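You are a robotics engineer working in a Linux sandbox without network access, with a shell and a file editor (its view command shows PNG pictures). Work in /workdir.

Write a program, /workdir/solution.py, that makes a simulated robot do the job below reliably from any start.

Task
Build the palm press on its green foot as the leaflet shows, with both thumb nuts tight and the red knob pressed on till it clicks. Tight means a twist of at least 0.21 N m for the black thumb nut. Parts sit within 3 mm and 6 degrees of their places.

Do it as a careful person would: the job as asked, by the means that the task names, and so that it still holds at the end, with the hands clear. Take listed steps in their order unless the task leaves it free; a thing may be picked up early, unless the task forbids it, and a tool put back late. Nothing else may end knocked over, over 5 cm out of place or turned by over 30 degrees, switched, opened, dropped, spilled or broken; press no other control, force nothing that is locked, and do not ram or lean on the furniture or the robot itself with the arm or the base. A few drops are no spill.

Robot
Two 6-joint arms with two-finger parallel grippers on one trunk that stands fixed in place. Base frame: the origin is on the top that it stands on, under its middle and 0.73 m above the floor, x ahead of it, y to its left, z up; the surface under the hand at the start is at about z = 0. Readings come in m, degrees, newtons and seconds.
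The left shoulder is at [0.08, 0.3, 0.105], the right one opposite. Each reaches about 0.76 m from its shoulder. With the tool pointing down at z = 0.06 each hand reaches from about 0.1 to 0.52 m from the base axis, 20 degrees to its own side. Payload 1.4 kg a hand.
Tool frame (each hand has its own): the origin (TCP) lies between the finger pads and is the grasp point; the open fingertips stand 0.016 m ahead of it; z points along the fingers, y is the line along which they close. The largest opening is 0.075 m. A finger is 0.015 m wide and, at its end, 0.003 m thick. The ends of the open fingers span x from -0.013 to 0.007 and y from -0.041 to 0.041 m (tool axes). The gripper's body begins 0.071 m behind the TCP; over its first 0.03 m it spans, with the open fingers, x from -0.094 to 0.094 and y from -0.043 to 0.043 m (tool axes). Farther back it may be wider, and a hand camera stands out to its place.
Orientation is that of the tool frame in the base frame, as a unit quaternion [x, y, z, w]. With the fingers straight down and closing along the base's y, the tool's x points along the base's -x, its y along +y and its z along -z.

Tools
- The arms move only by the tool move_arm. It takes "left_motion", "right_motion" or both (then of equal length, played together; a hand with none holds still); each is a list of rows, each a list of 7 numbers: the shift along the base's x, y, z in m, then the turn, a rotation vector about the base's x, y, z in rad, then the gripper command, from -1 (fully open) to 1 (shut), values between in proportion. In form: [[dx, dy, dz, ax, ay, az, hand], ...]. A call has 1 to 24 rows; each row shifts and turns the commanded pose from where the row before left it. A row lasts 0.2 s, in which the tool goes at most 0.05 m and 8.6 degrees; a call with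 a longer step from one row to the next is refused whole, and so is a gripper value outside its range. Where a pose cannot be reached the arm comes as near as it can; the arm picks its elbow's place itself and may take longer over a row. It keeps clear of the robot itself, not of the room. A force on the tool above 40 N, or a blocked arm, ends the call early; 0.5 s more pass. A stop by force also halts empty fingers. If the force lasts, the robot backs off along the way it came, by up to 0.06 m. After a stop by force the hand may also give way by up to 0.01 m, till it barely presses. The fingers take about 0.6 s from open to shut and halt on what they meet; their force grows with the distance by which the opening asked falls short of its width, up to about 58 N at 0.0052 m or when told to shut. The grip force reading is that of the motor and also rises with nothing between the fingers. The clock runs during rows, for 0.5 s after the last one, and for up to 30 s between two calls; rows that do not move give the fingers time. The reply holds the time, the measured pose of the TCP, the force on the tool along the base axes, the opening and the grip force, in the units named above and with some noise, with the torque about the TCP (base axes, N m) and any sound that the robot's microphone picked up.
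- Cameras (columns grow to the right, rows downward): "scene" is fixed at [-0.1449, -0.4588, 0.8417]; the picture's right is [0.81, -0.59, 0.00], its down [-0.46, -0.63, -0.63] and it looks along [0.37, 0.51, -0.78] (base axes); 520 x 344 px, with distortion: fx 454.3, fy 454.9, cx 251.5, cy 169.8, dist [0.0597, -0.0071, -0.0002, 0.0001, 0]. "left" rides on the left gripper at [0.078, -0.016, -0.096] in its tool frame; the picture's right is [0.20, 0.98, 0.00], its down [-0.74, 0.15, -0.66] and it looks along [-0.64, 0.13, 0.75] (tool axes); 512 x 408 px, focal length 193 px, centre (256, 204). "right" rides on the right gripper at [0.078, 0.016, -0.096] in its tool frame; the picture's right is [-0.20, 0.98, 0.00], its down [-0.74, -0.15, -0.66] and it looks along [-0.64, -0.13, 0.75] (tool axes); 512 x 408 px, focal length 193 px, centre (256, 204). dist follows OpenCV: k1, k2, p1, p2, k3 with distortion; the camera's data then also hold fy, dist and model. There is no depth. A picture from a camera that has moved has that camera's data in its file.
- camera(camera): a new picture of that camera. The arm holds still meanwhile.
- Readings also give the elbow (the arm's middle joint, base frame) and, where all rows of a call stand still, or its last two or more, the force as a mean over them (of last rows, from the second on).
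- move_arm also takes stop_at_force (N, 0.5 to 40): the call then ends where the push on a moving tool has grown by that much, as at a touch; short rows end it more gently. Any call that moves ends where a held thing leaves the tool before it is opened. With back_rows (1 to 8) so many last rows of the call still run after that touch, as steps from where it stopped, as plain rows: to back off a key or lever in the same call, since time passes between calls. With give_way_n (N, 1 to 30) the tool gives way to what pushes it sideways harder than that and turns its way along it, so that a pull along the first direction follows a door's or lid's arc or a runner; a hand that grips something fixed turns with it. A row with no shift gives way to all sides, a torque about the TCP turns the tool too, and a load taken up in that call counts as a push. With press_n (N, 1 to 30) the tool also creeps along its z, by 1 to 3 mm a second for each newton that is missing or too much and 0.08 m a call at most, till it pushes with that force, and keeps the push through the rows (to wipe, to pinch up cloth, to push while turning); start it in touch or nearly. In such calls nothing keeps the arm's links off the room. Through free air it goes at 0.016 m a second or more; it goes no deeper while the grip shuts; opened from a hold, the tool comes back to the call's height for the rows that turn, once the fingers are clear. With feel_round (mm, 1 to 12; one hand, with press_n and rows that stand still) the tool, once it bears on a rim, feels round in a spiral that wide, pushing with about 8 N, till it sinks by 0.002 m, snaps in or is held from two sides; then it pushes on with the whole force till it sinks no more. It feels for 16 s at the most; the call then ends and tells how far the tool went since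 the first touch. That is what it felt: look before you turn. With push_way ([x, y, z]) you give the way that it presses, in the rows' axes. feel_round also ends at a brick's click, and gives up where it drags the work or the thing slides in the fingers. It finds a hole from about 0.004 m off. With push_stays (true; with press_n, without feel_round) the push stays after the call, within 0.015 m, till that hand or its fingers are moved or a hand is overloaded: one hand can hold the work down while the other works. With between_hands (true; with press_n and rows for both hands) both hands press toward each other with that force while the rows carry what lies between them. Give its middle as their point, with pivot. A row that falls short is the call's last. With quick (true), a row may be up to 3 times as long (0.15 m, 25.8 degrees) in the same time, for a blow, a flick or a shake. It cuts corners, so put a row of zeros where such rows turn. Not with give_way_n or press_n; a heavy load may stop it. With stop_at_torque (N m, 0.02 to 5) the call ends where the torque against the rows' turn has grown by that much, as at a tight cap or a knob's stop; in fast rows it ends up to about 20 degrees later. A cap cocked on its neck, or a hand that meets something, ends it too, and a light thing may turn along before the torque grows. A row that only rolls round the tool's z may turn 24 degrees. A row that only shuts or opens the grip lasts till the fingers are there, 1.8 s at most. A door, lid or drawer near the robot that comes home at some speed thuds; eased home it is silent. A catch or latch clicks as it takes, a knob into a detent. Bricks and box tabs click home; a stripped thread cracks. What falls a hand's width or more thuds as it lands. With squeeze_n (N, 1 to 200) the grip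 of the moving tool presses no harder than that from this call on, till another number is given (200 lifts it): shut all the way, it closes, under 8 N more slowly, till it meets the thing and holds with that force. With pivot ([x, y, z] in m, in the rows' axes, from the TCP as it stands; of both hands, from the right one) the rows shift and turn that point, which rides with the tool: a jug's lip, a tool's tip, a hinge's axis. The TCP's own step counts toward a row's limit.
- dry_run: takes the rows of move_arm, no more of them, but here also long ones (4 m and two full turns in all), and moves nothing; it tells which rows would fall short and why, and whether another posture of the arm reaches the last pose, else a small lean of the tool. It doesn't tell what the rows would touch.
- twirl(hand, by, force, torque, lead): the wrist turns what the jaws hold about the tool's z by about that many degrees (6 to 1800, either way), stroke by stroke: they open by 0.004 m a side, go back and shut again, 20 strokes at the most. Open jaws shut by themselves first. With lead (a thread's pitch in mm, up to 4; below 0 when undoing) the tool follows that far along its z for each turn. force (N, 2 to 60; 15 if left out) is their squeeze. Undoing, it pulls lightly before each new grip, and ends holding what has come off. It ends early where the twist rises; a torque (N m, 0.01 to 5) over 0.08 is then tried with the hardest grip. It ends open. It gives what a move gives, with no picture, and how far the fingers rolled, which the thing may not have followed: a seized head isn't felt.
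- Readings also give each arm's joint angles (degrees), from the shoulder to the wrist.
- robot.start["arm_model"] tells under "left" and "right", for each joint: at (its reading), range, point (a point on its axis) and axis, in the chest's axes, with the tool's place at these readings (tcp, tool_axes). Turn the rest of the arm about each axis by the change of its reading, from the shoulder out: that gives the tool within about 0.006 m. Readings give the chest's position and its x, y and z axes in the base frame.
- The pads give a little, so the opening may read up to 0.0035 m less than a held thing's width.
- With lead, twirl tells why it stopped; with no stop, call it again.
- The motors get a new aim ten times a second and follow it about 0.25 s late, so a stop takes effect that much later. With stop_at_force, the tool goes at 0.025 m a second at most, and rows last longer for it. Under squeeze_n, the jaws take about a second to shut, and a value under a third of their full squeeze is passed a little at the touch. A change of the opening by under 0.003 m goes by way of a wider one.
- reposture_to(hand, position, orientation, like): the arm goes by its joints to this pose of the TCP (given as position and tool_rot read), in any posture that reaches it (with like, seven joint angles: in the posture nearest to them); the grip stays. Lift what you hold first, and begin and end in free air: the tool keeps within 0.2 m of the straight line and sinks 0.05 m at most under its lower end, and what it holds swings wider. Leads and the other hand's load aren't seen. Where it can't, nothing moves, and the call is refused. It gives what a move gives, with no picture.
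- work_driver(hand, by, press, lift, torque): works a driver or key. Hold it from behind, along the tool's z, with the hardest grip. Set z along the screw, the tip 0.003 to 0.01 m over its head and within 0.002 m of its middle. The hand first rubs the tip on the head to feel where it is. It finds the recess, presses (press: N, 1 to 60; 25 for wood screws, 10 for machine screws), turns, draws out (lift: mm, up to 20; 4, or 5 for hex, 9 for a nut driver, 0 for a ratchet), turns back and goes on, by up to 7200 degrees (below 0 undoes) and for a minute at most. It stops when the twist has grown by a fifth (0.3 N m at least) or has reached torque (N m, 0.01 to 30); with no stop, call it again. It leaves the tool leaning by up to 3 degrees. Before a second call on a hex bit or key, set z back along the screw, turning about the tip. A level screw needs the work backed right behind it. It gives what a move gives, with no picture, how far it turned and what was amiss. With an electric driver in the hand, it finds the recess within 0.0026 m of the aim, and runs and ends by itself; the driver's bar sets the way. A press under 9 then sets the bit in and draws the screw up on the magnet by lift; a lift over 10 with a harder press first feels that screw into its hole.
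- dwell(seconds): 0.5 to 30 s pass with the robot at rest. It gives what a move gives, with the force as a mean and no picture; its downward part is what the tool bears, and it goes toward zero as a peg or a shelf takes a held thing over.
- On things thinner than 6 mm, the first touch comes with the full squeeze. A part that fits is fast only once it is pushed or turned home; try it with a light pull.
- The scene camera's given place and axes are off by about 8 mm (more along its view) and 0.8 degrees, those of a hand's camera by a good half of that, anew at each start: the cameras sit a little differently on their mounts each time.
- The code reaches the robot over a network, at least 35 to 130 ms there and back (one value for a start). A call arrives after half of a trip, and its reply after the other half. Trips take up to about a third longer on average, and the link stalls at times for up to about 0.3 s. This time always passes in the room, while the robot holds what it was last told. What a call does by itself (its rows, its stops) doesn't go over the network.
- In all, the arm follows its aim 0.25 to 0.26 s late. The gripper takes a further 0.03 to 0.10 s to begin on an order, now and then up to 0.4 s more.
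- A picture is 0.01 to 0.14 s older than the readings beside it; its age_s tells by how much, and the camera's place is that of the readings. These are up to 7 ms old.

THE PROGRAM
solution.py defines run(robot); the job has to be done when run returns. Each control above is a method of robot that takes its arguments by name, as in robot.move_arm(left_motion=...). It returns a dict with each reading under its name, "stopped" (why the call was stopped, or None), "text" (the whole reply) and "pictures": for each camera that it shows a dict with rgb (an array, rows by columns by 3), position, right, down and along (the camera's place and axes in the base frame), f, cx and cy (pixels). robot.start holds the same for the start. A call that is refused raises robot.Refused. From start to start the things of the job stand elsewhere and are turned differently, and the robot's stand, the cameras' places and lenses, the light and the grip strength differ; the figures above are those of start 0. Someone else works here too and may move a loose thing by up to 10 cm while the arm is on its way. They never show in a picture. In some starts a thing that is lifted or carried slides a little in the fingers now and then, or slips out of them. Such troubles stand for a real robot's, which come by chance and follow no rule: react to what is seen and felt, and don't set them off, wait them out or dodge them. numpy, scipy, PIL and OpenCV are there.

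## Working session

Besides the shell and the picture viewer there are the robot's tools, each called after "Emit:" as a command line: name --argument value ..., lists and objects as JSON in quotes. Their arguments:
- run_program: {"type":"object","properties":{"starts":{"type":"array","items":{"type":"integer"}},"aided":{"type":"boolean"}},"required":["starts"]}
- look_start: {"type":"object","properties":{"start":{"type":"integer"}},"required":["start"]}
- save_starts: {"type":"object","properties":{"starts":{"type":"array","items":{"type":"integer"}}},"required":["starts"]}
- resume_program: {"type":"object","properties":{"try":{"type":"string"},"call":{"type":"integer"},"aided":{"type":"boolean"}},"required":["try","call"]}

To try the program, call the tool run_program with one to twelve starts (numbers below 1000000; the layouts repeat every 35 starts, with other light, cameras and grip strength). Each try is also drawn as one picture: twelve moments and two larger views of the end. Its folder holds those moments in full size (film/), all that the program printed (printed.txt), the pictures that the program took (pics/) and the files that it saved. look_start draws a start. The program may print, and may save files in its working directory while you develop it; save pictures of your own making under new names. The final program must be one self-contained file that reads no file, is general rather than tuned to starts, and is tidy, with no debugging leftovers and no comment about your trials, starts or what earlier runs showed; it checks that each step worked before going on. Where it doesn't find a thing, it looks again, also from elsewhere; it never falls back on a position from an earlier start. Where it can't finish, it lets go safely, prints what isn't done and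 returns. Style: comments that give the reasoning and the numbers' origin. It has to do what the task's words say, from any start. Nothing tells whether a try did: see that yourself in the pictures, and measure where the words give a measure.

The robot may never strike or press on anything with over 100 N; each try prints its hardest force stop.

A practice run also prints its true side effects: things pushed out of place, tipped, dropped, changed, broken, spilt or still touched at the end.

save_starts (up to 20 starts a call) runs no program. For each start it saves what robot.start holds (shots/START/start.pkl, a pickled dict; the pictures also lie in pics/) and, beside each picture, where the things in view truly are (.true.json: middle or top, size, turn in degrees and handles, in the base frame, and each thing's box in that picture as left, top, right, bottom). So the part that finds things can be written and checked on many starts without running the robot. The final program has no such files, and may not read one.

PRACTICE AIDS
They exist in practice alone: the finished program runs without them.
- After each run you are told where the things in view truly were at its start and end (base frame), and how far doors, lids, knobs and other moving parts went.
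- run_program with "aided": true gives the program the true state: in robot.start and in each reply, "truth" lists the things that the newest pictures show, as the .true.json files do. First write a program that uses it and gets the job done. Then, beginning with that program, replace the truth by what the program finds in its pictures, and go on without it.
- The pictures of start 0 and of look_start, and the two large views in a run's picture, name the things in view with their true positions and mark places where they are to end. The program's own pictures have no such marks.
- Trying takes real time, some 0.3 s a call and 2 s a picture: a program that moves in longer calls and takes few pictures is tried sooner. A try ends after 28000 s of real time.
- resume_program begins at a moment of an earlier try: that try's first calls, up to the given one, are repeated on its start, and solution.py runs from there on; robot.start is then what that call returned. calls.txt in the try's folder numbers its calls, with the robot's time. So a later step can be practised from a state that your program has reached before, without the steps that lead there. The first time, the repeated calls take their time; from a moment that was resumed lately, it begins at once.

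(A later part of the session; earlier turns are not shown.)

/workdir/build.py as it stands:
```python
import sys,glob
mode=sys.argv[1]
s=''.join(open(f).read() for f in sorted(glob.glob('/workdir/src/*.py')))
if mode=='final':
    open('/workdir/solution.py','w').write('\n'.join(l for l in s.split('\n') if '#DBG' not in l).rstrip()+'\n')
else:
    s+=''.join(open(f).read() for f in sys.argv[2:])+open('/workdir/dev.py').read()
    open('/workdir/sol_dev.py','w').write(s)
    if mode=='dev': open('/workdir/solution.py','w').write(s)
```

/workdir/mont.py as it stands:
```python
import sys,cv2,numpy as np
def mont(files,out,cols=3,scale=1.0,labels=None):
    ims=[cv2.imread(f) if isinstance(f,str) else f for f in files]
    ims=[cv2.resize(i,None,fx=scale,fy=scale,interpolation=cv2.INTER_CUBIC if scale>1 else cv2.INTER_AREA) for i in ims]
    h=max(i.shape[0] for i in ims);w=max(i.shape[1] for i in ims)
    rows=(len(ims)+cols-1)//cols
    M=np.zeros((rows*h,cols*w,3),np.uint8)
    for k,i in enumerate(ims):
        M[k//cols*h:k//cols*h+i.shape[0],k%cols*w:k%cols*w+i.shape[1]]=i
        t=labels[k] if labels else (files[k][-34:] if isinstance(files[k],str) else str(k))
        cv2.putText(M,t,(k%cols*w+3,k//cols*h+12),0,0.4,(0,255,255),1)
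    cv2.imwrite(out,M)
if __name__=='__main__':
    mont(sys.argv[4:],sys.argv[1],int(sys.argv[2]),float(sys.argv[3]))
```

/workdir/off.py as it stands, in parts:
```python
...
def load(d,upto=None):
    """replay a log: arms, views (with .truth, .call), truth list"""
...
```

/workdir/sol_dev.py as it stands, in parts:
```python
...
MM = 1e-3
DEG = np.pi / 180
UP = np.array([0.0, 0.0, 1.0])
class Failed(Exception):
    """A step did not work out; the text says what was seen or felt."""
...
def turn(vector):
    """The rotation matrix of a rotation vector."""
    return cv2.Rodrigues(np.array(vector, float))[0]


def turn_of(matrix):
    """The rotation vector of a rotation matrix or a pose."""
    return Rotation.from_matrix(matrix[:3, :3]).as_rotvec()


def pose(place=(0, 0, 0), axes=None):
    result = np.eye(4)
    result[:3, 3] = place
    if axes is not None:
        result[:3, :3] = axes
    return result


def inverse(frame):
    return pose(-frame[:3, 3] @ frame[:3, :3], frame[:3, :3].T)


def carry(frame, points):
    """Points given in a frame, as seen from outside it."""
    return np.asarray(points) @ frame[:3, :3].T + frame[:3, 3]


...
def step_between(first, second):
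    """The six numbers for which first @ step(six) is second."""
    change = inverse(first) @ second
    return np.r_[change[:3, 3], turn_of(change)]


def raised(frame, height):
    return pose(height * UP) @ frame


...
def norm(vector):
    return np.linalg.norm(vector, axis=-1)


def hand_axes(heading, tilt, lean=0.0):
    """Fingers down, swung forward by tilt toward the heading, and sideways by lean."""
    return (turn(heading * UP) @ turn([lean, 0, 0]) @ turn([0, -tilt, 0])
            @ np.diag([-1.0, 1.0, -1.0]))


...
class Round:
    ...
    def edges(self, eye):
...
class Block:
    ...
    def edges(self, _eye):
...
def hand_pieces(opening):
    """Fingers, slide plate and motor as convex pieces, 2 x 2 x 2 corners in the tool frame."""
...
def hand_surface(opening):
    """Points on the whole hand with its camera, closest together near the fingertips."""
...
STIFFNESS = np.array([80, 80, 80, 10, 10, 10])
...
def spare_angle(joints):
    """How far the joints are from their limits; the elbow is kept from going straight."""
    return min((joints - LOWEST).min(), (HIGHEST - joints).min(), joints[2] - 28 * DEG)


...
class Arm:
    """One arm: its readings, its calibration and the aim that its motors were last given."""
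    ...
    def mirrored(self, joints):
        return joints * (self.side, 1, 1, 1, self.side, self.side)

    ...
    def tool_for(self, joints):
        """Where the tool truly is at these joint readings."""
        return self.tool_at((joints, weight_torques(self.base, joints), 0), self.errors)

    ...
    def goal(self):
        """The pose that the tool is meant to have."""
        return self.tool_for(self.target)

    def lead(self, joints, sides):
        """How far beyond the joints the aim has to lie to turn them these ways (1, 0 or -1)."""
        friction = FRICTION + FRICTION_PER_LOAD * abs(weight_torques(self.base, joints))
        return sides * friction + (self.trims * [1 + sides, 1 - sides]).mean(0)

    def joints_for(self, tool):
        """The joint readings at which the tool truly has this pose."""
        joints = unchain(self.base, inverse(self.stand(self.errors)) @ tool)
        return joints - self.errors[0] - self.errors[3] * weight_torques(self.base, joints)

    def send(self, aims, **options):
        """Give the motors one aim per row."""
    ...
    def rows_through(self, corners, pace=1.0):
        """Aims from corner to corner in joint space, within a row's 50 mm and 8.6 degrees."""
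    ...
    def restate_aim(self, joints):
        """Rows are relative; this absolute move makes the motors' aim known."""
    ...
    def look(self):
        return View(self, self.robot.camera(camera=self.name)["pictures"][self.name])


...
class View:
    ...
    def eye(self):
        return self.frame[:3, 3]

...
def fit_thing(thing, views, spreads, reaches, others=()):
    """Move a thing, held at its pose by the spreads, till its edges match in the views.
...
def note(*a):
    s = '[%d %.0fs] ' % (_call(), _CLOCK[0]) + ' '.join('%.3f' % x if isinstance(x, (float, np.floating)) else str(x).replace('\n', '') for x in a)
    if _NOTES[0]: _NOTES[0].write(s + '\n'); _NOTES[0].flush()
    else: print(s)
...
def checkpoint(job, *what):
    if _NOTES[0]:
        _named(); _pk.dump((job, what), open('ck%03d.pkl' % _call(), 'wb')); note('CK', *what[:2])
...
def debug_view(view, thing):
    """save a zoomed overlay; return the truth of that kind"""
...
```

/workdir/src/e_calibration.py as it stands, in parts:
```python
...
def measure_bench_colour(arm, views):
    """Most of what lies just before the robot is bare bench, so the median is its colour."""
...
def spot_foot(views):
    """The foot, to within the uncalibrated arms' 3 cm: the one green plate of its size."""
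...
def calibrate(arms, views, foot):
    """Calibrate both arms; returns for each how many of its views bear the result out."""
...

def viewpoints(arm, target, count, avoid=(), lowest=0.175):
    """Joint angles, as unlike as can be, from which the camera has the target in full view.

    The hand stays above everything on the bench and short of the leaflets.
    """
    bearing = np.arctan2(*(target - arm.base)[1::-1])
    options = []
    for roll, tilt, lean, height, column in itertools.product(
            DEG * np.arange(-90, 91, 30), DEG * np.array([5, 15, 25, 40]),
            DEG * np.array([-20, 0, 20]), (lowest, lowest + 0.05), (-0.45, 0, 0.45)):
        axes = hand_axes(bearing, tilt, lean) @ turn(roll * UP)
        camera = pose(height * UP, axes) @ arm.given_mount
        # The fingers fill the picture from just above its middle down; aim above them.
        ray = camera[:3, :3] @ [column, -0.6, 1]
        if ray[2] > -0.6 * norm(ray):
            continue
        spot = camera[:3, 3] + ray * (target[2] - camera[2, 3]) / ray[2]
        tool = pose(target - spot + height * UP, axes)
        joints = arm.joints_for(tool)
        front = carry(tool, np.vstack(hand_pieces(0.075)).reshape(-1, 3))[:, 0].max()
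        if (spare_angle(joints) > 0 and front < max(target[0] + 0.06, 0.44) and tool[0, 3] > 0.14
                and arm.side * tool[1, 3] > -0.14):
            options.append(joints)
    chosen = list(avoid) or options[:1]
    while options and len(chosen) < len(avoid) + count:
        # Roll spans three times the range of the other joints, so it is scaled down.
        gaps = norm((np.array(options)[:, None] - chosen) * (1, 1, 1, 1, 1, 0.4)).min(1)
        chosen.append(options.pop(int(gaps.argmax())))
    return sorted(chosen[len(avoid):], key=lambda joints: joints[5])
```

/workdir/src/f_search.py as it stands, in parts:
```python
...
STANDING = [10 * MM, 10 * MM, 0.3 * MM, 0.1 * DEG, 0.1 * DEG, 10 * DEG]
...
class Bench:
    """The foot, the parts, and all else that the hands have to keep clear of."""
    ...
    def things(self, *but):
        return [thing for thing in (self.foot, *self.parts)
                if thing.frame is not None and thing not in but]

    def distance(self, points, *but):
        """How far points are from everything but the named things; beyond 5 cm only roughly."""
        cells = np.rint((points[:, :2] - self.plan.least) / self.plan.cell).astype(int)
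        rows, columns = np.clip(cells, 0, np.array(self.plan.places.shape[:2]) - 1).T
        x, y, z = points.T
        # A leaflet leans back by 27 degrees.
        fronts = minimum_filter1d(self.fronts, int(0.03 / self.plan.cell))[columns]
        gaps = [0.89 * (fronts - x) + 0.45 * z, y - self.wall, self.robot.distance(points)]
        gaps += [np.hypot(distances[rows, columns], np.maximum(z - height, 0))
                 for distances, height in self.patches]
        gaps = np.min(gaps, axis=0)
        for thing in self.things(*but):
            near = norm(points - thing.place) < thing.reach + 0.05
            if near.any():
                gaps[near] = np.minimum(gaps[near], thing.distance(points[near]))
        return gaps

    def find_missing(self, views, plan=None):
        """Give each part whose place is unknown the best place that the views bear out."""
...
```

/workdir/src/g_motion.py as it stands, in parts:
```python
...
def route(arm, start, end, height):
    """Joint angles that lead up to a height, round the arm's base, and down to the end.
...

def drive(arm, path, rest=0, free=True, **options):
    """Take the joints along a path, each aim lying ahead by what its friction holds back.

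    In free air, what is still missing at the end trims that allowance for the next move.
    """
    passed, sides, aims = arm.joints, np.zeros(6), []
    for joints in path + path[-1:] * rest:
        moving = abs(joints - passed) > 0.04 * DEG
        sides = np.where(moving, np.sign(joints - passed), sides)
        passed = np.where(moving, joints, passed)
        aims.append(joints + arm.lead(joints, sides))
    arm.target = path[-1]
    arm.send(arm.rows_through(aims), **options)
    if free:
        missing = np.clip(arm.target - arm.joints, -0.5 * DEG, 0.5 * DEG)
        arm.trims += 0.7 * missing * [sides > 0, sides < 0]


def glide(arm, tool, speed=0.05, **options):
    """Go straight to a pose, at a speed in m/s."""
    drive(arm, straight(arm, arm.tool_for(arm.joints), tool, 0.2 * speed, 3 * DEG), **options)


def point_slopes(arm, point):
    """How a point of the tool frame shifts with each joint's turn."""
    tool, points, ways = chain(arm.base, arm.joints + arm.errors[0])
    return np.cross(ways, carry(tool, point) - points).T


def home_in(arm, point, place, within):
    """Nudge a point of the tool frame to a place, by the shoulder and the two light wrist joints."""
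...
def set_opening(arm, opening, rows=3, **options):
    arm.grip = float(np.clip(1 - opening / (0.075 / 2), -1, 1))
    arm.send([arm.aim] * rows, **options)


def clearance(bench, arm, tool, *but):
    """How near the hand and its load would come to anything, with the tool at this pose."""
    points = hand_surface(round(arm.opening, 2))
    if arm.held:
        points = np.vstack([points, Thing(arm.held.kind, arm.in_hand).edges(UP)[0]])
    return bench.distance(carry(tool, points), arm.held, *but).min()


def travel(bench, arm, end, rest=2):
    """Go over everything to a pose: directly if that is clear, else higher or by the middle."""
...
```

```bash
cd /workdir
cat cov2.py; cat lay2.py; cat runs/010_start7/notes.txt | cut -c1-200 | tail -42
```

```text
exec(open('cov.py').read().split('ims=[]')[0])
big=plan
plan=Plan((0.0,-0.52),(0.53,0.521),0.02)
X,Y=plan.places[...,0],plan.places[...,1]
w=(np.hypot(X,Y)>0.08)&(np.hypot(X-0.06,abs(Y)-0.3)>0.09)&~((X>0.46)&(abs(Y)<0.25))&~((X<0.1)&(abs(Y)>0.3))
def qual(v):
    px=plan.pixels(v,0.0); px2=plan.pixels(v,0.1)
    ok=(sample(v.clear,px)>0)&(sample(v.clear,px2)>0)
    P=np.dstack([plan.places,0*plan.places[...,0]+0.02])-v.eye
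    d=norm(P); el=-P[...,2]/d
    return ok*ramp(d,0.5,0.3)*ramp(el,0.5,0.8)
a=Arm(R,'left'); C=[]
for h in range(-100,71,10):
  for (q2,q3) in [(-25,105),(-15,97),(0,82),(10,68)]:
    for sw in (-20,0,20):
      for r in (-110,-75,-40,0,40,75,110):
        q=DEG*np.array([h,q2,q3,84,sw,r],float)
        t=a.tool_for(q)
        P=carry(t,np.vstack([np.vstack(hand_pieces(0.075)).reshape(-1,3),box_corners((75,100),(-38,38),(-125,-92)).reshape(-1,3)]))
        if P[:,2].min()<0.15 or P[:,0].max()>0.43 or norm(P[:,:2]).min()<0.09 or P[:,0].min()<-0.03 or P[:,1].max()>0.44: continue
        g=qual(fake(a,q)); C.append((q,g+g[:,::-1]))
print(len(C))
G=np.array([c[1] for c in C]); 
def val(T): return ((1-np.exp(-T/1.0))*w).sum((-1,-2))
for n in (8,9):
  ch=[]
  for i in range(n): ch.append(val(G+G[ch].sum(0)).argmax())
  for it in range(4):
    for i in range(n):
        o=ch[:i]+ch[i+1:]; ch[i]=val(G+G[o].sum(0)).argmax()
  T=G[ch].sum(0); print(n,np.percentile(T[w],[0,2,5,10,50]))
  for i in sorted(ch): print(C[i][0]/DEG,a.tool_for(C[i][0])[:3,3])
  im=cv2.resize(cv2.applyColorMap(np.clip(T*50,0,255).astype('u1'),cv2.COLORMAP_VIRIDIS)[::-1,::-1],None,fx=10,fy=10,interpolation=0)
  for s,k,x,y,z in pts: cv2.putText(im,k,(int((0.53-y)/0.002)-3,int((0.53-x)/0.002)+3),0,0.3,(255,255,255),1)
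  ims=globals().get('ims',[])+[im]
mont(ims,'tmp/m.png',3,1.1)
import json,numpy as np,cv2,pickle
from mont import mont
ims=[]
for s in range(35):
    d=pickle.load(open(f'shots/{s}/start.pkl','rb'))['pictures']['scene']
    # top view
    S=400
    ys,xs=np.meshgrid(0.6-np.arange(int(1.2*S))/S,0.6-np.arange(int(0.65*S))/S)
    P=np.stack([xs,ys,0*xs+0.005],-1)-d['position']
    x=P@d['right']/(P@d['along']);y=P@d['down']/(P@d['along'])
    k=d.get('dist',np.zeros(5));r=x*x+y*y;g=1+k[0]*r+k[1]*r*r
    im=cv2.remap(d['rgb'][...,::-1],(x*g*d['f']+d['cx']).astype('f4'),(y*g*d['f']+d['cy']).astype('f4'),1).copy()
    for c in ['scene','left','right']:
        for t in json.load(open(f'shots/{s}/pics/000_{c}.true.json'))['things']:
            n={'brass nest die':'D','spacer sleeve':'S','green press bridge':'B','return spring':'Sp','steel ram':'R','black thumb nut':'N','red palm knob':'K','ram holder':'H'}.get(t['name'])
            if n:
                u=(int((0.6-t['centre'][1])*S),int((0.6-t['centre'][0])*S))
                cv2.circle(im,u,2,(255,255,0),-1);cv2.putText(im,n,(u[0]+4,u[1]),0,0.4,(255,255,0),1)
    ims.append(im)
mont(ims[:20],'tmp/l1.png',4,1.0,[str(i) for i in range(20)])
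mont(ims[20:],'tmp/l2.png',4,1.0,[str(i) for i in range(20,35)])
[147 299s] settle [1.573 3.024 4.27 ] [ 0.015 -0.529  0.812 -0.535 -0.165  0.074]
[148 302s] settle [ 0.086 -0.301 -0.751] [ 0.025 -0.467  0.33  -0.298 -0.152  0.256]
[149 303s] gripped sleeve 20.000 53.500
[151 306s] measure sleeve [-0.774  0.127  0.227 -0.06  -0.018 -0.   ] 0.557 [([0.21, 0.138, 0.064], 1)]
[151 306s] travel right [ 0.283 -0.006  0.193] room 0.016 0.016 10 0.203 False
[153 311s] settle [ 0.232 -1.855 -7.464] [-0.011 -1.093 -0.305 -0.075  0.18   0.203]
[154 314s] settle [-1.586  0.229 -0.935] [-0.189 -1.023 -0.041 -0.316  0.189  0.209]
[154 314s] CK hover sleeve
[155 314s] measure sleeve [ 0.115 -0.036  0.111 -0.049 -0.222 -0.   ] 0.694 [([0.279, 0.01, 0.165], 0)]
[155 314s] measure foot [-0.025  0.389  0.273  0.015  0.055  0.054] 0.383 []
[156 316s] settle [-0.75   0.511  1.665] [-0.161 -1.038  0.444 -0.64   0.126  0.214]
[157 318s] settle [-1.269  0.245 -0.203] [-0.11  -0.996  0.281 -0.598 -0.064  0.311]
[158 321s] settle [-1.778 -1.359 -1.115] [-0.04  -0.684 -0.264 -0.479 -0.229  0.187]
[159 323s] settle [1.009 0.835 4.443] [ 0.051 -0.566  0.603 -0.752 -0.273  0.218]
[159 323s] hover [  1.009   0.835 112.443]
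[160 328s] tap sleeve 0 [ 0.396 -0.555 96.803] 105.000 [-1.5, -0.5, -1.7]
[162 334s] home sleeve [ 0.355 -0.149  0.267] [-1.0, -1.5, -0.1]
[166 338s] measure sleeve [-0.224 -0.957 -0.136 -0.003  0.017 -0.   ] 0.448 [([0.28, 0.01, 0.056], 0)]
[166 338s] CK before bridge
[166 338s] grasp bridge 0.943 right [ 10.    354.429  86.897]
[167 340s] travel right [ 0.354 -0.377  0.06 ] room 0.022 0.020 19 0.163 False
[169 345s] measure bridge [-0.296 -1.732  0.288  0.01   0.023  0.276] 0.565 [([0.372, -0.359, 0.012], 0)]
[170 348s] settle [0.209 0.225 3.441] [-0.135  0.109  0.298 -0.726  0.077  0.184]
[171 351s] settle [-0.03  -0.003  1.174] [-0.141  0.204  0.179 -0.589  0.199  0.161]
[172 352s] gripped bridge 35.500 52.900
[174 355s] measure bridge [ 0.083  0.26   0.247  0.003 -0.152  0.068] 0.554 [([0.37, -0.357, 0.034], 1)]
[174 355s] travel right [ 0.283 -0.056  0.157] room 0.020 0.020 19 0.168 False
[176 362s] settle [ 0.05  -0.428 -6.651] [-0.001 -0.828 -0.048 -0.481 -0.011  0.217]
[177 364s] settle [ 0.42   0.74  -4.575] [-0.004 -1.464  0.198 -0.56  -0.108  0.046]
[177 364s] CK hover bridge
[178 364s] measure bridge [-0.115  0.252  0.362  0.036 -0.124 -0.094] 0.446 [([0.28, -0.039, 0.136], 1)]
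[178 364s] measure foot [ 0.441  0.028 -0.03   0.001 -0.    -0.088] 0.599 []
[179 367s] settle [ 0.366  0.292 -1.061] [ 0.021 -1.487  0.33  -0.606 -0.117  0.068]
[180 369s] settle [-0.205 -0.054 -1.219] [ 0.005 -1.413  0.076 -0.414 -0.124  0.041]
[181 372s] settle [ 0.009 -0.696 -0.47 ] [ 0.069 -1.427  0.108 -0.517 -0.155  0.022]
[182 374s] settle [-0.588 -0.418 -0.282] [ 0.03  -1.311 -0.017 -0.479 -0.174  0.004]
[182 374s] hover [-0.588 -0.418 32.718]
[183 378s] tap bridge 0 [-0.254  0.318 26.477] 30.000 [0.9, 0.1, -1.2]
[184 381s] home bridge [-0.639 -1.275  1.999] [0.6, -0.1, -1.7]
[188 386s] measure bridge [-0.091  0.731  0.239 -0.018  0.045  0.161] 0.512 [([0.28, -0.04, 0.105], 0)]
[188 386s] CK before nut
[188 386s] END real 411.477 cpu 18.829
```

```bash
cd /workdir && cp -r src src_v1 && cat > src/h_grasp.py <<'EOF'
# ---------------------------------------------------------------- choosing a grasp

Handling = collections.namedtuple("Handling", "width holds entry home")
Grasp = collections.namedtuple("Grasp", "merit arm in_hand lift")

# For each part in mm: its width where it is gripped; heights on it for the pads, best first;
# and the heights of its underside as it meets its seat and where it comes to rest there.
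HANDLING = {kind: Handling(*(MM * np.array(size) for size in sizes)) for kind, sizes in {
    "die": (26, [21, 12, 3], 18, 10), "sleeve": (22, [50, 66], 123, 18),
    "bridge": (36, [14, 18, 3], 123, 93), "nut": (30, [15, 18, 11, 2], 123, 116.5),
    "spring": (23, [19, 29], 117, 109), "ram": (28, [86], 117, 57),
    "knob": (42, [21, 26], 158, 147)}.items()}
PAD = MM * np.array([-2, 0, 6])  # the middle of the pads' ends, in the tool frame
SPARE = 14 * MM                  # the open fingers stand this much wider than the part
# At about 15 degrees the pads lie under the wrist, which then bears a push best.
BEST_TILT = 15 * DEG
TILTS = DEG * np.array([-20, -10, 0, 10, 20, 30, 40, 50, 60])


def holding(hold, tilt):
    """A part's pose in the tool frame. The hand tilts about the line between the pads."""
    axes = hand_axes(0, tilt)
    return inverse(pose(hold - axes @ PAD, axes))


def spun(frame, angle):
    return frame @ pose(axes=turn(angle * UP))


def best_spin(bench, arm, part, frame, in_hand, rise):
    """Of the poses that look alike, the best to hold a part in, and up to some height above it.

    Returns (merit, pose). A merit of 1 means ample room for hand and joints, 0 means none.
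    """
    hand = hand_surface(HANDLING[part.kind].width + SPARE)
    options = []
    for angle in DEG * np.arange(0, 360, 180 if part.kind == "bridge" else 10):
        tool = spun(frame, angle) @ inverse(in_hand)
        low, high = arm.joints_for(tool), arm.joints_for(raised(tool, rise))
        reach = min(spare_angle(low), spare_angle(high)) / (6 * DEG) + 0.2
        options.append((min(reach, 1 - 0.03 * abs(low[5]) - 0.1 * abs(low[4])), angle, tool))
    best = 0, frame
    for bound, angle, tool in sorted(options, key=lambda option: -option[0]):
        if bound <= best[0]:
            break
        room = min(bench.distance(carry(raised(tool, up), hand), part).min() for up in (0, 0.02))
        merit = bound * min(1, np.tanh(room / (7 * MM)) / 0.95)
        if merit > best[0]:
            best = merit, spun(frame, angle)
    return best


def choose_grasp(bench, arms, part, seat, rise, tilts=TILTS):
    """The grasp that best serves both to lift a part and to lower it by some way onto a seat."""
    ways = [(1 - 0.15 * rank - 6 * abs(along) - 0.2 * abs(tilt - BEST_TILT),
             holding([along, 0, height], tilt))
            for rank, height in enumerate(HANDLING[part.kind].holds) for tilt in tilts
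            for along in ((0, -0.025, 0.025) if part.kind == "bridge" else (0,))]
    best = Grasp(0, None, None, None)
    for (liking, in_hand), arm in itertools.product(sorted(ways, key=lambda way: -way[0]), arms):
        if liking <= best.merit:
            break
        put = best_spin(bench, arm, part, seat, in_hand, rise)[0]
        if liking * put > best.merit:
            lift, frame = best_spin(bench, arm, part, part.frame, in_hand, 0.03)
            if liking * put * lift > best.merit:
                best = Grasp(liking * put * lift, arm, in_hand, frame)
    return best


def choose_stroke(bench, arms, nut, travel):
    """The arm and the tool's poses for the longest clockwise stroke about a nut's axis."""
    hand, sizes = hand_surface(HANDLING["nut"].width + SPARE), HANDLING["nut"]
    best = 0, None, []
    for arm, tilt in itertools.product(arms, DEG * np.arange(0, 31, 5)):
        def possible(tool, arm=arm):
            return (spare_angle(arm.joints_for(tool)) > 0
                    and bench.distance(carry(raised(tool, -travel), hand), nut).min() > 2 * MM)

        bearing = np.arctan2(*(nut.place - arm.base)[1::-1])
        tools = [spun(pose(nut.place), bearing + angle) @ inverse(holding(sizes.holds[0] * UP, tilt))
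                 for angle in DEG * np.arange(135, -136, -7.5)]
        for good, stroke in itertools.groupby(tools, possible):
            stroke = list(stroke)
            merit = good * len(stroke) * (1 - tilt)  # an upright hand has more pad on the nut
            if merit > best[0]:
                best = merit, arm, stroke
    return best[1:]


EOF
python3 - <<'EOF'
import re
def sub(f,a,b):
    s=open('/workdir/src/'+f).read(); assert s.count(a)==1,(f,a,s.count(a)); open('/workdir/src/'+f,'w').write(s.replace(a,b))
sub('f_search.py','''        gaps = [0.89 * (fronts - x) + 0.45 * z, y - self.wall, self.robot.distance(points)]
''','''        gaps = [0.89 * (fronts - x) + 0.45 * z, y - self.wall, self.robot.distance(points),
                4 * z]  # the bench's height is known best, so a small gap to it will do
''')
sub('e_calibration.py','''def viewpoints(arm, target, count, avoid=(), lowest=0.175):
    """Joint angles, as unlike as can be, from which the camera has the target in full view.

    The hand stays above everything on the bench and short of the leaflets.
    """
''','''def viewpoints(arm, target, count, allowed, avoid=(), lowest=0.175):
    """Joint angles, as unlike as can be, from which the camera has the target in full view."""
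''')
sub('e_calibration.py','''        front = carry(tool, np.vstack(hand_pieces(0.075)).reshape(-1, 3))[:, 0].max()
        if (spare_angle(joints) > 0 and front < max(target[0] + 0.06, 0.44) and tool[0, 3] > 0.14
                and arm.side * tool[1, 3] > -0.14):
''','''        if spare_angle(joints) > 0 and allowed(arm, tool):
''')
sub('g_motion.py','def drive(arm, path, rest=0, free=True, **options):','def drive(arm, path, rest=0, free=True, push=0.0, **options):')
sub('g_motion.py','''    passed, sides, aims = arm.joints, np.zeros(6), []
''','''    passed, sides, aims = arm.joints, np.zeros(6), []
    strain = -push * point_slopes(arm, PAD)[2] / STIFFNESS
''')
sub('g_motion.py','aims.append(joints + arm.lead(joints, sides))','aims.append(joints + arm.lead(joints, sides) + strain)')
open('/workdir/ed.py','w').write('''def sub(f,a,b):
    import glob; f=glob.glob('/workdir/src/'+f+'*')[0]
    s=open(f).read(); assert s.count(a)==1,(f,a,s.count(a)); open(f,'w').write(s.replace(a,b))
''')
EOF
cat > src/i_job.py <<'EOF'
# ---------------------------------------------------------------- the job

# Joint angles of the left arm; the right one mirrors them. The lookouts together show the
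# whole bench from above, with the hand high up and well inside the bench's edges.
RAISED = DEG * np.array([0, -15, 97, 80, 0, 0])
PARKED = DEG * np.array([10, -38, 100, 45, 0, 0])
LOOKOUTS = DEG * np.array([
    (-15, -15, 97, 80, 0, 0), (-40, -15, 97, 84, 0, -60), (5, 0, 82, 84, 0, -40),
    (-10, -15, 97, 84, 20, -75), (-10, -25, 105, 84, 20, -110), (-50, -25, 105, 84, -20, 40),
    (-30, 0, 82, 84, 0, 75), (-15, -25, 105, 84, -20, 110), (20, -15, 97, 84, -20, 110),
    (20, -15, 97, 84, -20, 40)])
# How freely a fit may move a part in the fingers, which centre it and square it along y,
# and a part whose place is known but for the calibration's last errors.
HELD = [2 * MM, 0.3 * MM, 1 * MM, 0.3 * DEG, 2 * DEG, 0.3 * DEG]
KNOWN = [0.8 * MM, 0.8 * MM, 0.5 * MM, 0.1 * DEG, 0.1 * DEG, 0.2 * DEG]
STEPS = [("die", 0), ("sleeve", -0.05), ("sleeve", 0.05), ("bridge", 0), ("nut", -0.05),
         ("nut", 0.05), ("spring", 0), ("ram", 0), ("knob", 0)]
THREAD_PITCH, THREAD_LENGTH = 1.25 * MM, 7.5 * MM


class Job:
    def __init__(self, robot):
        self.arms = [Arm(robot, name) for name in ("left", "right")]
        self.bench = None

    def survey(self):
        views = []
        for arm in self.arms:
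            arm.send(arm.rows_through([arm.joints + DEG * np.array([0, -10, 0, 3, 0, 0]), RAISED]))
            arm.restate_aim(arm.mirrored(LOOKOUTS[0]))
        for arm in self.arms:
            for joints in arm.mirrored(LOOKOUTS):
                drive(arm, [joints], 2, free=False)
                views.append(arm.look())
            drive(arm, [arm.mirrored(PARKED)], free=False)
            measure_bench_colour(arm, views[-len(LOOKOUTS):])
        foot = spot_foot(views)

        def surely_clear(arm, tool):
            front = carry(tool, hand_surface(0.075))[:, 0].max()
            return (front < max(foot.place[0] + 0.06, 0.44) and tool[0, 3] > 0.14
                    and arm.side * tool[1, 3] > -0.14)

        for arm in self.arms:
            for joints in viewpoints(arm, foot.place + 0.03 * UP, 7, surely_clear):
                drive(arm, route(arm, arm.goal, arm.tool_for(joints), 0.17), 2)
                views.append(arm.look())
            drive(arm, route(arm, arm.goal, arm.tool_for(arm.mirrored(PARKED)), 0.17), free=False)
        agreeing = calibrate(self.arms, views, foot)
        note('calibrated', agreeing, foot.frame[:2])  #DBG
        self.bench = Bench(views, foot)
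        self.bench.find_missing(views)

    def search(self, near):
        bench, views = self.bench, []
        spots = [np.array([x, bench.foot.place[1] + y, 0]) for x in (0.16, 0.3, 0.44)
                 for y in (-0.27, -0.09, 0.09, 0.27)]
        for spot in [near * (1, 1, 0)] + sorted(spots, key=lambda spot: norm(spot - near)):
            if all(part.frame is not None for part in bench.parts):
                return
            arm = min(self.arms, key=lambda arm: abs(norm(spot - arm.base) - 0.33))
            self.make_way_for(arm)
            set_opening(arm, 0.075, 1)
            for joints in viewpoints(arm, spot + 0.03 * UP, 3,
                                     lambda arm, tool: clearance(bench, arm, tool) > 0.025, lowest=0.14):
                travel(bench, arm, arm.tool_for(joints))
                views.append(arm.look())
            bench.find_missing(views)
        if any(part.frame is None for part in bench.parts):
            raise Failed("not found")

    def park(self, arm):
        if abs(arm.aim - arm.mirrored(PARKED)).max() > 5 * DEG:
            travel(self.bench, arm, arm.tool_for(arm.mirrored(PARKED)), rest=0)

    def make_way_for(self, arm):
        self.park(next(other for other in self.arms if other is not arm))

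    def measure(self, view, thing, spreads, reaches=(4, 3, 2, 2)):
        moved, met = fit_thing(thing, [view], spreads, reaches, self.bench.things(thing))
        note('measure', thing.kind, (step_between(thing.frame, moved.frame) / ([MM] * 3 + [DEG] * 3)).round(1), met, debug_view(view, moved))  #DBG
        return moved.frame, met

    def measure_held(self, arm, view):
        arm.held.frame = arm.tool @ arm.in_hand
        arm.held.frame, met = self.measure(view, arm.held, HELD, (8, 6, 4, 3, 2, 2))
        arm.in_hand = inverse(arm.tool) @ arm.held.frame

    def pick(self, part, grasp):
        arm, width = grasp.arm, HANDLING[part.kind].width
        self.make_way_for(arm)
        set_opening(arm, width + SPARE, 1, squeeze_n=200)
        part.frame, on_part = grasp.lift, inverse(grasp.in_hand)
        tool = part.frame @ on_part
        travel(self.bench, arm, raised(tool, part.height - tool[2, 3] + 0.036))
        part.frame, met = self.measure(arm.look(), part, STANDING, (6, 4, 3, 2, 2))
        if met < 0.2:
            self.lost_at, part.frame = part.place, None
            raise Failed(f"the {part.kind} is not where it was")
        if part.kind != "bridge":
            part.frame = pose(part.place, grasp.lift[:3, :3])
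        tool = part.frame @ on_part
        glide(arm, raised(tool, part.height - tool[2, 3] + 0.022), 0.04)
        glide(arm, tool, 0.05)
        home_in(arm, PAD, carry(tool, PAD), 0.7 * MM)
        arm.in_hand = inverse(arm.tool) @ part.frame
        arm.in_hand[1, 3] = 0
        set_opening(arm, 0, 4)
        note('gripped', part.kind, arm.opening / MM, arm.reply[arm.name + '_finger_force'])  #DBG
        if abs(arm.opening + 1.5 * MM - width) > 3 * MM:
            self.lost_at, part.frame = part.place, None
            raise Failed(f"the fingers missed the {part.kind}")
        arm.held = part
        glide(arm, raised(arm.goal, 0.03), 0.06)
        self.measure_held(arm, arm.look())

    def start_in(self, arm, seat, tries=7):
        part, bench = arm.held, self.bench
        sizes = HANDLING[part.kind]
        depth = sizes.entry - sizes.home
        above = depth + 0.022 * (part.kind == "ram")
        seat = best_spin(bench, arm, part, seat, arm.in_hand, above + 0.008)[1]
        travel(bench, arm, raised(seat, above + 0.015) @ inverse(arm.in_hand), 0)
        glide(arm, raised(seat, above + 0.007) @ inverse(arm.in_hand), 0.02)
        checkpoint(self, 'hover', part.kind, seat)  #DBG
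        view = arm.look()
        self.measure_held(arm, view)
        kind = {"nut": "bridge", "spring": "bridge", "ram": "bridge", "knob": "ram"}.get(part.kind, "foot")
        receiver = next(thing for thing in bench.things() if thing.kind == kind)
        if kind != "foot": self.measure(view, bench.foot, KNOWN)  #DBG
        seat = self.measure(view, receiver, KNOWN)[0] @ inverse(receiver.frame) @ seat
        tip = arm.in_hand[:3, 3]
        def lag():
            return (arm.tool @ arm.in_hand - seat)[:3, 3]
        for attempt in range(tries):
            aside = 0.6 * MM * np.sqrt(attempt) * np.array([np.cos(2.4 * attempt), np.sin(2.4 * attempt), 0])
            sink = point_slopes(arm, tip)[:, 1]
            hover = pose(depth * UP + aside + 4 * MM * sink / sink[2]) @ seat
            glide(arm, hover @ inverse(arm.in_hand))
            home_in(arm, tip, hover[:3, 3], 0.4 * MM)
            note('hover', lag() / MM, turn_of(arm.tool @ arm.in_hand @ inverse(seat)) / DEG)  #DBG
            drive(arm, [arm.joints - np.eye(6)[1] * down * MM / sink[2] for down in (2, 4, 6, 8, 10)], free=False)
            note('tap', part.kind, attempt, lag() / MM, depth / MM, arm.reply[arm.name + '_wrist_force'])  #DBG
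            if lag()[2] < depth - 0.003:
                break
        return seat

    def press_on(self, arm, seat):
        for force in range(3, 37, 3):
            height = (arm.tool @ arm.in_hand - seat)[2, 3]
            drive(arm, [arm.joints_for(raised(seat, height - 2 * MM) @ inverse(arm.in_hand))], 1, free=False, push=force)
            note('press', force, (arm.tool @ arm.in_hand - seat)[:3, 3] / MM, arm.reply[arm.name + '_wrist_force'], turn_of(arm.tool @ arm.in_hand @ inverse(seat)) / DEG)  #DBG
            if "click" in arm.reply["text"]:
                break
        glide(arm, seat @ inverse(arm.in_hand), 0.02, free=False)

    def place(self, arm, seat):
        part = arm.held
        sizes = HANDLING[part.kind]
        seen = self.start_in(arm, seat)
        if part.kind == "knob":
            self.press_on(arm, seen)
        else:
            glide(arm, raised(seen, -0.001) @ inverse(arm.in_hand), 0.04, free=False)
        note('home', part.kind, (arm.tool @ arm.in_hand - seen)[:3, 3] / MM, arm.reply[arm.name + '_wrist_force'])  #DBG
        drive(arm, [arm.joints])
        set_opening(arm, sizes.width + 0.010)
        arm.held, part.frame, part.fitted = None, seat, True
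        glide(arm, raised(arm.goal, part.place[2] + part.height - arm.goal[2, 3] + 0.036), 0.06)
        self.measure(arm.look(), part, KNOWN)

    def screw(self, nut):
        arm, stroke = choose_stroke(self.bench, self.arms, nut, THREAD_LENGTH)
        note('stroke', arm.name, len(stroke), np.arccos(-stroke[0][2, 2]) / DEG)  #DBG
        width = HANDLING["nut"].width
        self.make_way_for(arm)
        set_opening(arm, width + SPARE, 1)
        travel(self.bench, arm, raised(stroke[0], 0.025))
        glide(arm, stroke[0], 0.04)
        turned, squeeze = 0, 26
        def path(tools, lower=0):
            sunk = min(THREAD_LENGTH, THREAD_PITCH * turned / (2 * np.pi))
            return [arm.joints_for(raised(tool, -sunk - lower)) for tool in tools]
        twist = 0
        while twist < 0.36 and turned < 2 * np.pi * 9:
            set_opening(arm, 0, 1, squeeze_n=squeeze)
            twists = []
            for first in range(1, len(stroke), 6):
                tools = stroke[first:first + 6]
                drive(arm, path(tools, 1.5 * MM if turned < np.pi else 0), free=False)
                turned += len(tools) * 7.5 * DEG
                twist = arm.reply[arm.name + "_torque"][2]
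                twists.append(twist)
                if twist >= 0.36:
                    break
                if len(twists) > 1 and min(twists[-2:]) > 0.17:
                    squeeze *= 1.3
                    break
            note('turned', turned / 2 / np.pi, twists, arm.opening / MM, arm.reply[arm.name + '_finger_force'], (arm.tool - arm.goal)[:3, 3] / MM)  #DBG
            drive(arm, [arm.joints], free=False)
            set_opening(arm, width + SPARE, 1)
            if twist < 0.36:
                drive(arm, path(stroke[:first + 6][::-1]))
        nut.frame = raised(nut.frame, -THREAD_LENGTH)
        glide(arm, raised(arm.goal, 0.03), 0.06)
        self.measure(arm.look(), nut, KNOWN)

    def fit(self, kind, along):
        sizes, bench = HANDLING[kind], self.bench
        seat = bench.foot.frame @ pose([along, 0, sizes.home])
        self.lost_at = bench.foot.place + (0.15, 0, 0)
        for _ in range(3):
            self.search(self.lost_at)
            rise = sizes.entry - sizes.home + 0.008 + 0.022 * (kind == "ram")
            grasp, part = max(((choose_grasp(bench, self.arms, part, seat, rise), part)
                               for part in bench.parts if part.kind == kind and not part.fitted),
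                              key=lambda each: each[0].merit)
            if grasp.merit == 0:
                raise Failed(f"no grasp for the {kind}")
            note('grasp', kind, grasp.merit, grasp.arm.name, carry(inverse(grasp.in_hand), PAD) / MM, np.arcsin(grasp.in_hand[2, 0]) / DEG)  #DBG
            try:
                self.pick(part, grasp)
                self.place(grasp.arm, seat)
                break
            except Failed as trouble:
                print(trouble)
                note('TROUBLE', trouble)  #DBG
                arm = grasp.arm
                if arm.held:
                    self.lost_at, arm.held.frame, arm.held = arm.tool[:3, 3], None, None
                set_opening(arm, sizes.width + SPARE)
                glide(arm, raised(arm.goal, 0.05), 0.06)
                arm.restate_aim(arm.joints)
                checkpoint(self, 'trouble', kind)  #DBG
        else:
            raise Failed("gave up")
        if kind == "nut":
            self.screw(part)


EOF
cat > e2.py <<'EOF'
def run(robot):
    job = Job(robot)
    job.survey()
    for kind, x in STEPS:
        checkpoint(job, 'before', kind, x)
        job.fit(kind, x)
    checkpoint(job, 'end')
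    for arm in job.arms: job.park(arm)
    import os
    if int(os.getcwd().split('start')[-1]) % 4 == 2:
        nut = [p for p in job.bench.parts if p.kind == 'nut'][0]
        job.bench.parts = [p for p in job.bench.parts]
        arm, stroke = choose_stroke(job.bench, job.arms, nut, 0)
        note('strip test', len(stroke))
        if len(stroke) > 3:
            set_opening(arm, 0.044, 1); travel(job.bench, arm, raised(stroke[0], 0.08)); glide(arm, stroke[0])
            for k in range(3):
                set_opening(arm, 0, 4, squeeze_n=200)
                for t in stroke[1:9]:
                    drive(arm, [arm.joints_for(t)], free=False); arm.look()
                    note('strip', arm.reply[arm.name + '_torque'], [u['yaw'] for u in robot.truth if u['name'] == 'black thumb nut'])
                drive(arm, [arm.joints], free=False); set_opening(arm, 0.044); drive(arm, [arm.joints_for(t) for t in stroke[:9][::-1]])
            glide(arm, raised(arm.goal, 0.08))
EOF
python3 build.py dev e2.py && cat > t6.py <<'EOF'
from off import *
sol_dev.note=lambda *a:None
for s in sys.argv[1:]:
  arms,b=pickle.load(open('tmp/B%s.pkl'%s,'rb')); out=[]; t0=time.time()
  for kind,along in STEPS:
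    z=HANDLING[kind]; seat=b.foot.frame@pose([along,0,z.home]); rise=z.entry-z.home+0.008+0.022*(kind=='ram')
    g,p=max(((choose_grasp(b,arms,p,seat,rise),p) for p in b.parts if p.kind==kind and not p.fitted),key=lambda e:e[0].merit)
    out.append('%s %.2f'%(kind[:3],g.merit)+(' %s h%.0f t%.0f'%(g.arm.name[0],carry(inverse(g.in_hand),PAD)[2]/MM,np.arcsin(g.in_hand[2,0])/DEG) if g.merit else ''))
    p.frame=seat;p.fitted=True
    if kind=='nut':
        a,st=choose_stroke(b,arms,p,THREAD_LENGTH); out[-1]+=' [%s %d %.0f]'%(a.name[0],len(st),np.arccos(-st[0][2,2])/DEG); p.frame=raised(seat,-THREAD_LENGTH)
  print(s,'%.0fs'%(time.time()-t0),'|'.join(out))
EOF
export OMP_NUM_THREADS=1 OPENBLAS_NUM_THREADS=1; python3 t6.py 0 1 2 3 4 5 > tmp/o1 2>&1 & python3 t6.py 7 8 9 10 11 12 > tmp/o2 2>&1; wait; cat tmp/o1 tmp/o2
```

```text
0 19s die 0.35 l h21 t0|sle 0.98 r h50 t20|sle 0.97 l h50 t20|bri 0.72 r h14 t10|nut 0.95 r h15 t10 [r 33 0]|nut 0.95 l h15 t10 [l 32 0]|spr 0.38 l h29 t-20|ram 0.87 r h86 t30|kno 0.95 r h21 t20
1 17s die 0.35 l h21 t0|sle 0.97 r h50 t20|sle 0.97 l h50 t20|bri 0.91 l h14 t10|nut 0.95 l h15 t10 [l 32 0]|nut 0.94 l h15 t10 [l 34 0]|spr 0.57 r h29 t50|ram 0.87 r h86 t30|kno 0.90 r h21 t30
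2 11s die 0.34 l h21 t0|sle 0.98 l h50 t20|sle 0.96 l h50 t20|bri 0.86 r h14 t20|nut 0.94 l h15 t10 [l 33 0]|nut 0.93 l h15 t10 [l 33 0]|spr 0.81 r h29 t20|ram 0.88 l h86 t30|kno 0.98 l h21 t20
3 12s die 0.35 l h21 t0|sle 0.98 l h50 t20|sle 0.97 l h50 t20|bri 0.88 r h14 t20|nut 0.96 l h15 t10 [l 31 5]|nut 0.94 l h15 t10 [l 33 0]|spr 0.83 l h29 t20|ram 0.88 l h86 t30|kno 0.97 r h21 t20
4 13s die 0.28 l h21 t-20|sle 0.98 r h50 t10|sle 0.98 l h50 t10|bri 0.73 r h14 t10|nut 0.96 r h15 t10 [r 33 0]|nut 0.96 l h15 t10 [l 32 0]|spr 0.84 r h19 t10|ram 0.87 r h86 t30|kno 0.98 l h21 t20
5 32s die 0.35 l h21 t0|sle 0.98 r h50 t20|sle 0.96 l h50 t10|bri 0.87 r h14 t20|nut 0.89 l h15 t10 [l 33 0]|nut 0.38 l h18 t-10 [l 33 0]|spr 0.83 r h29 t20|ram 0.87 r h86 t30|kno 0.98 r h21 t20
7 12s die 0.33 r h21 t0|sle 0.98 r h50 t20|sle 0.98 l h50 t20|bri 0.90 r h14 t10|nut 0.95 r h15 t10 [r 33 0]|nut 0.94 l h15 t20 [r 32 5]|spr 0.82 r h19 t10|ram 0.87 r h86 t30|kno 0.94 l h21 t30
8 13s die 0.35 l h21 t0|sle 0.93 l h50 t20|sle 0.91 l h50 t20|bri 0.83 l h14 t10|nut 0.96 l h15 t10 [l 32 5]|nut 0.96 l h15 t10 [l 32 0]|spr 0.83 r h29 t20|ram 0.87 r h86 t30|kno 0.98 r h21 t20
9 14s die 0.28 r h21 t-10|sle 0.95 r h50 t20|sle 0.98 l h50 t10|bri 0.59 l h18 t10|nut 0.95 r h15 t10 [r 33 0]|nut 0.93 l h15 t10 [l 33 0]|spr 0.85 r h19 t10|ram 0.87 l h86 t30|kno 0.97 l h21 t20
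10 12s die 0.33 l h21 t0|sle 0.98 r h50 t20|sle 0.96 l h50 t10|bri 0.78 l h14 t10|nut 0.96 l h15 t10 [l 31 5]|nut 0.96 l h15 t10 [l 33 0]|spr 0.84 l h19 t10|ram 0.86 r h86 t30|kno 0.94 r h21 t30
11 13s die 0.34 l h21 t0|sle 0.98 r h50 t20|sle 0.97 l h50 t20|bri 0.90 r h14 t20|nut 0.95 l h15 t10 [l 33 0]|nut 0.94 l h15 t10 [l 33 0]|spr 0.83 l h19 t0|ram 0.87 r h86 t30|kno 0.97 l h21 t20
12 15s die 0.35 l h21 t0|sle 0.98 r h50 t20|sle 0.98 l h50 t20|bri 0.90 r h14 t10|nut 0.96 r h15 t10 [r 33 0]|nut 0.96 r h15 t10 [l 21 5]|spr 0.81 r h19 t10|ram 0.87 r h86 t30|kno 0.69 r h21 t40
```

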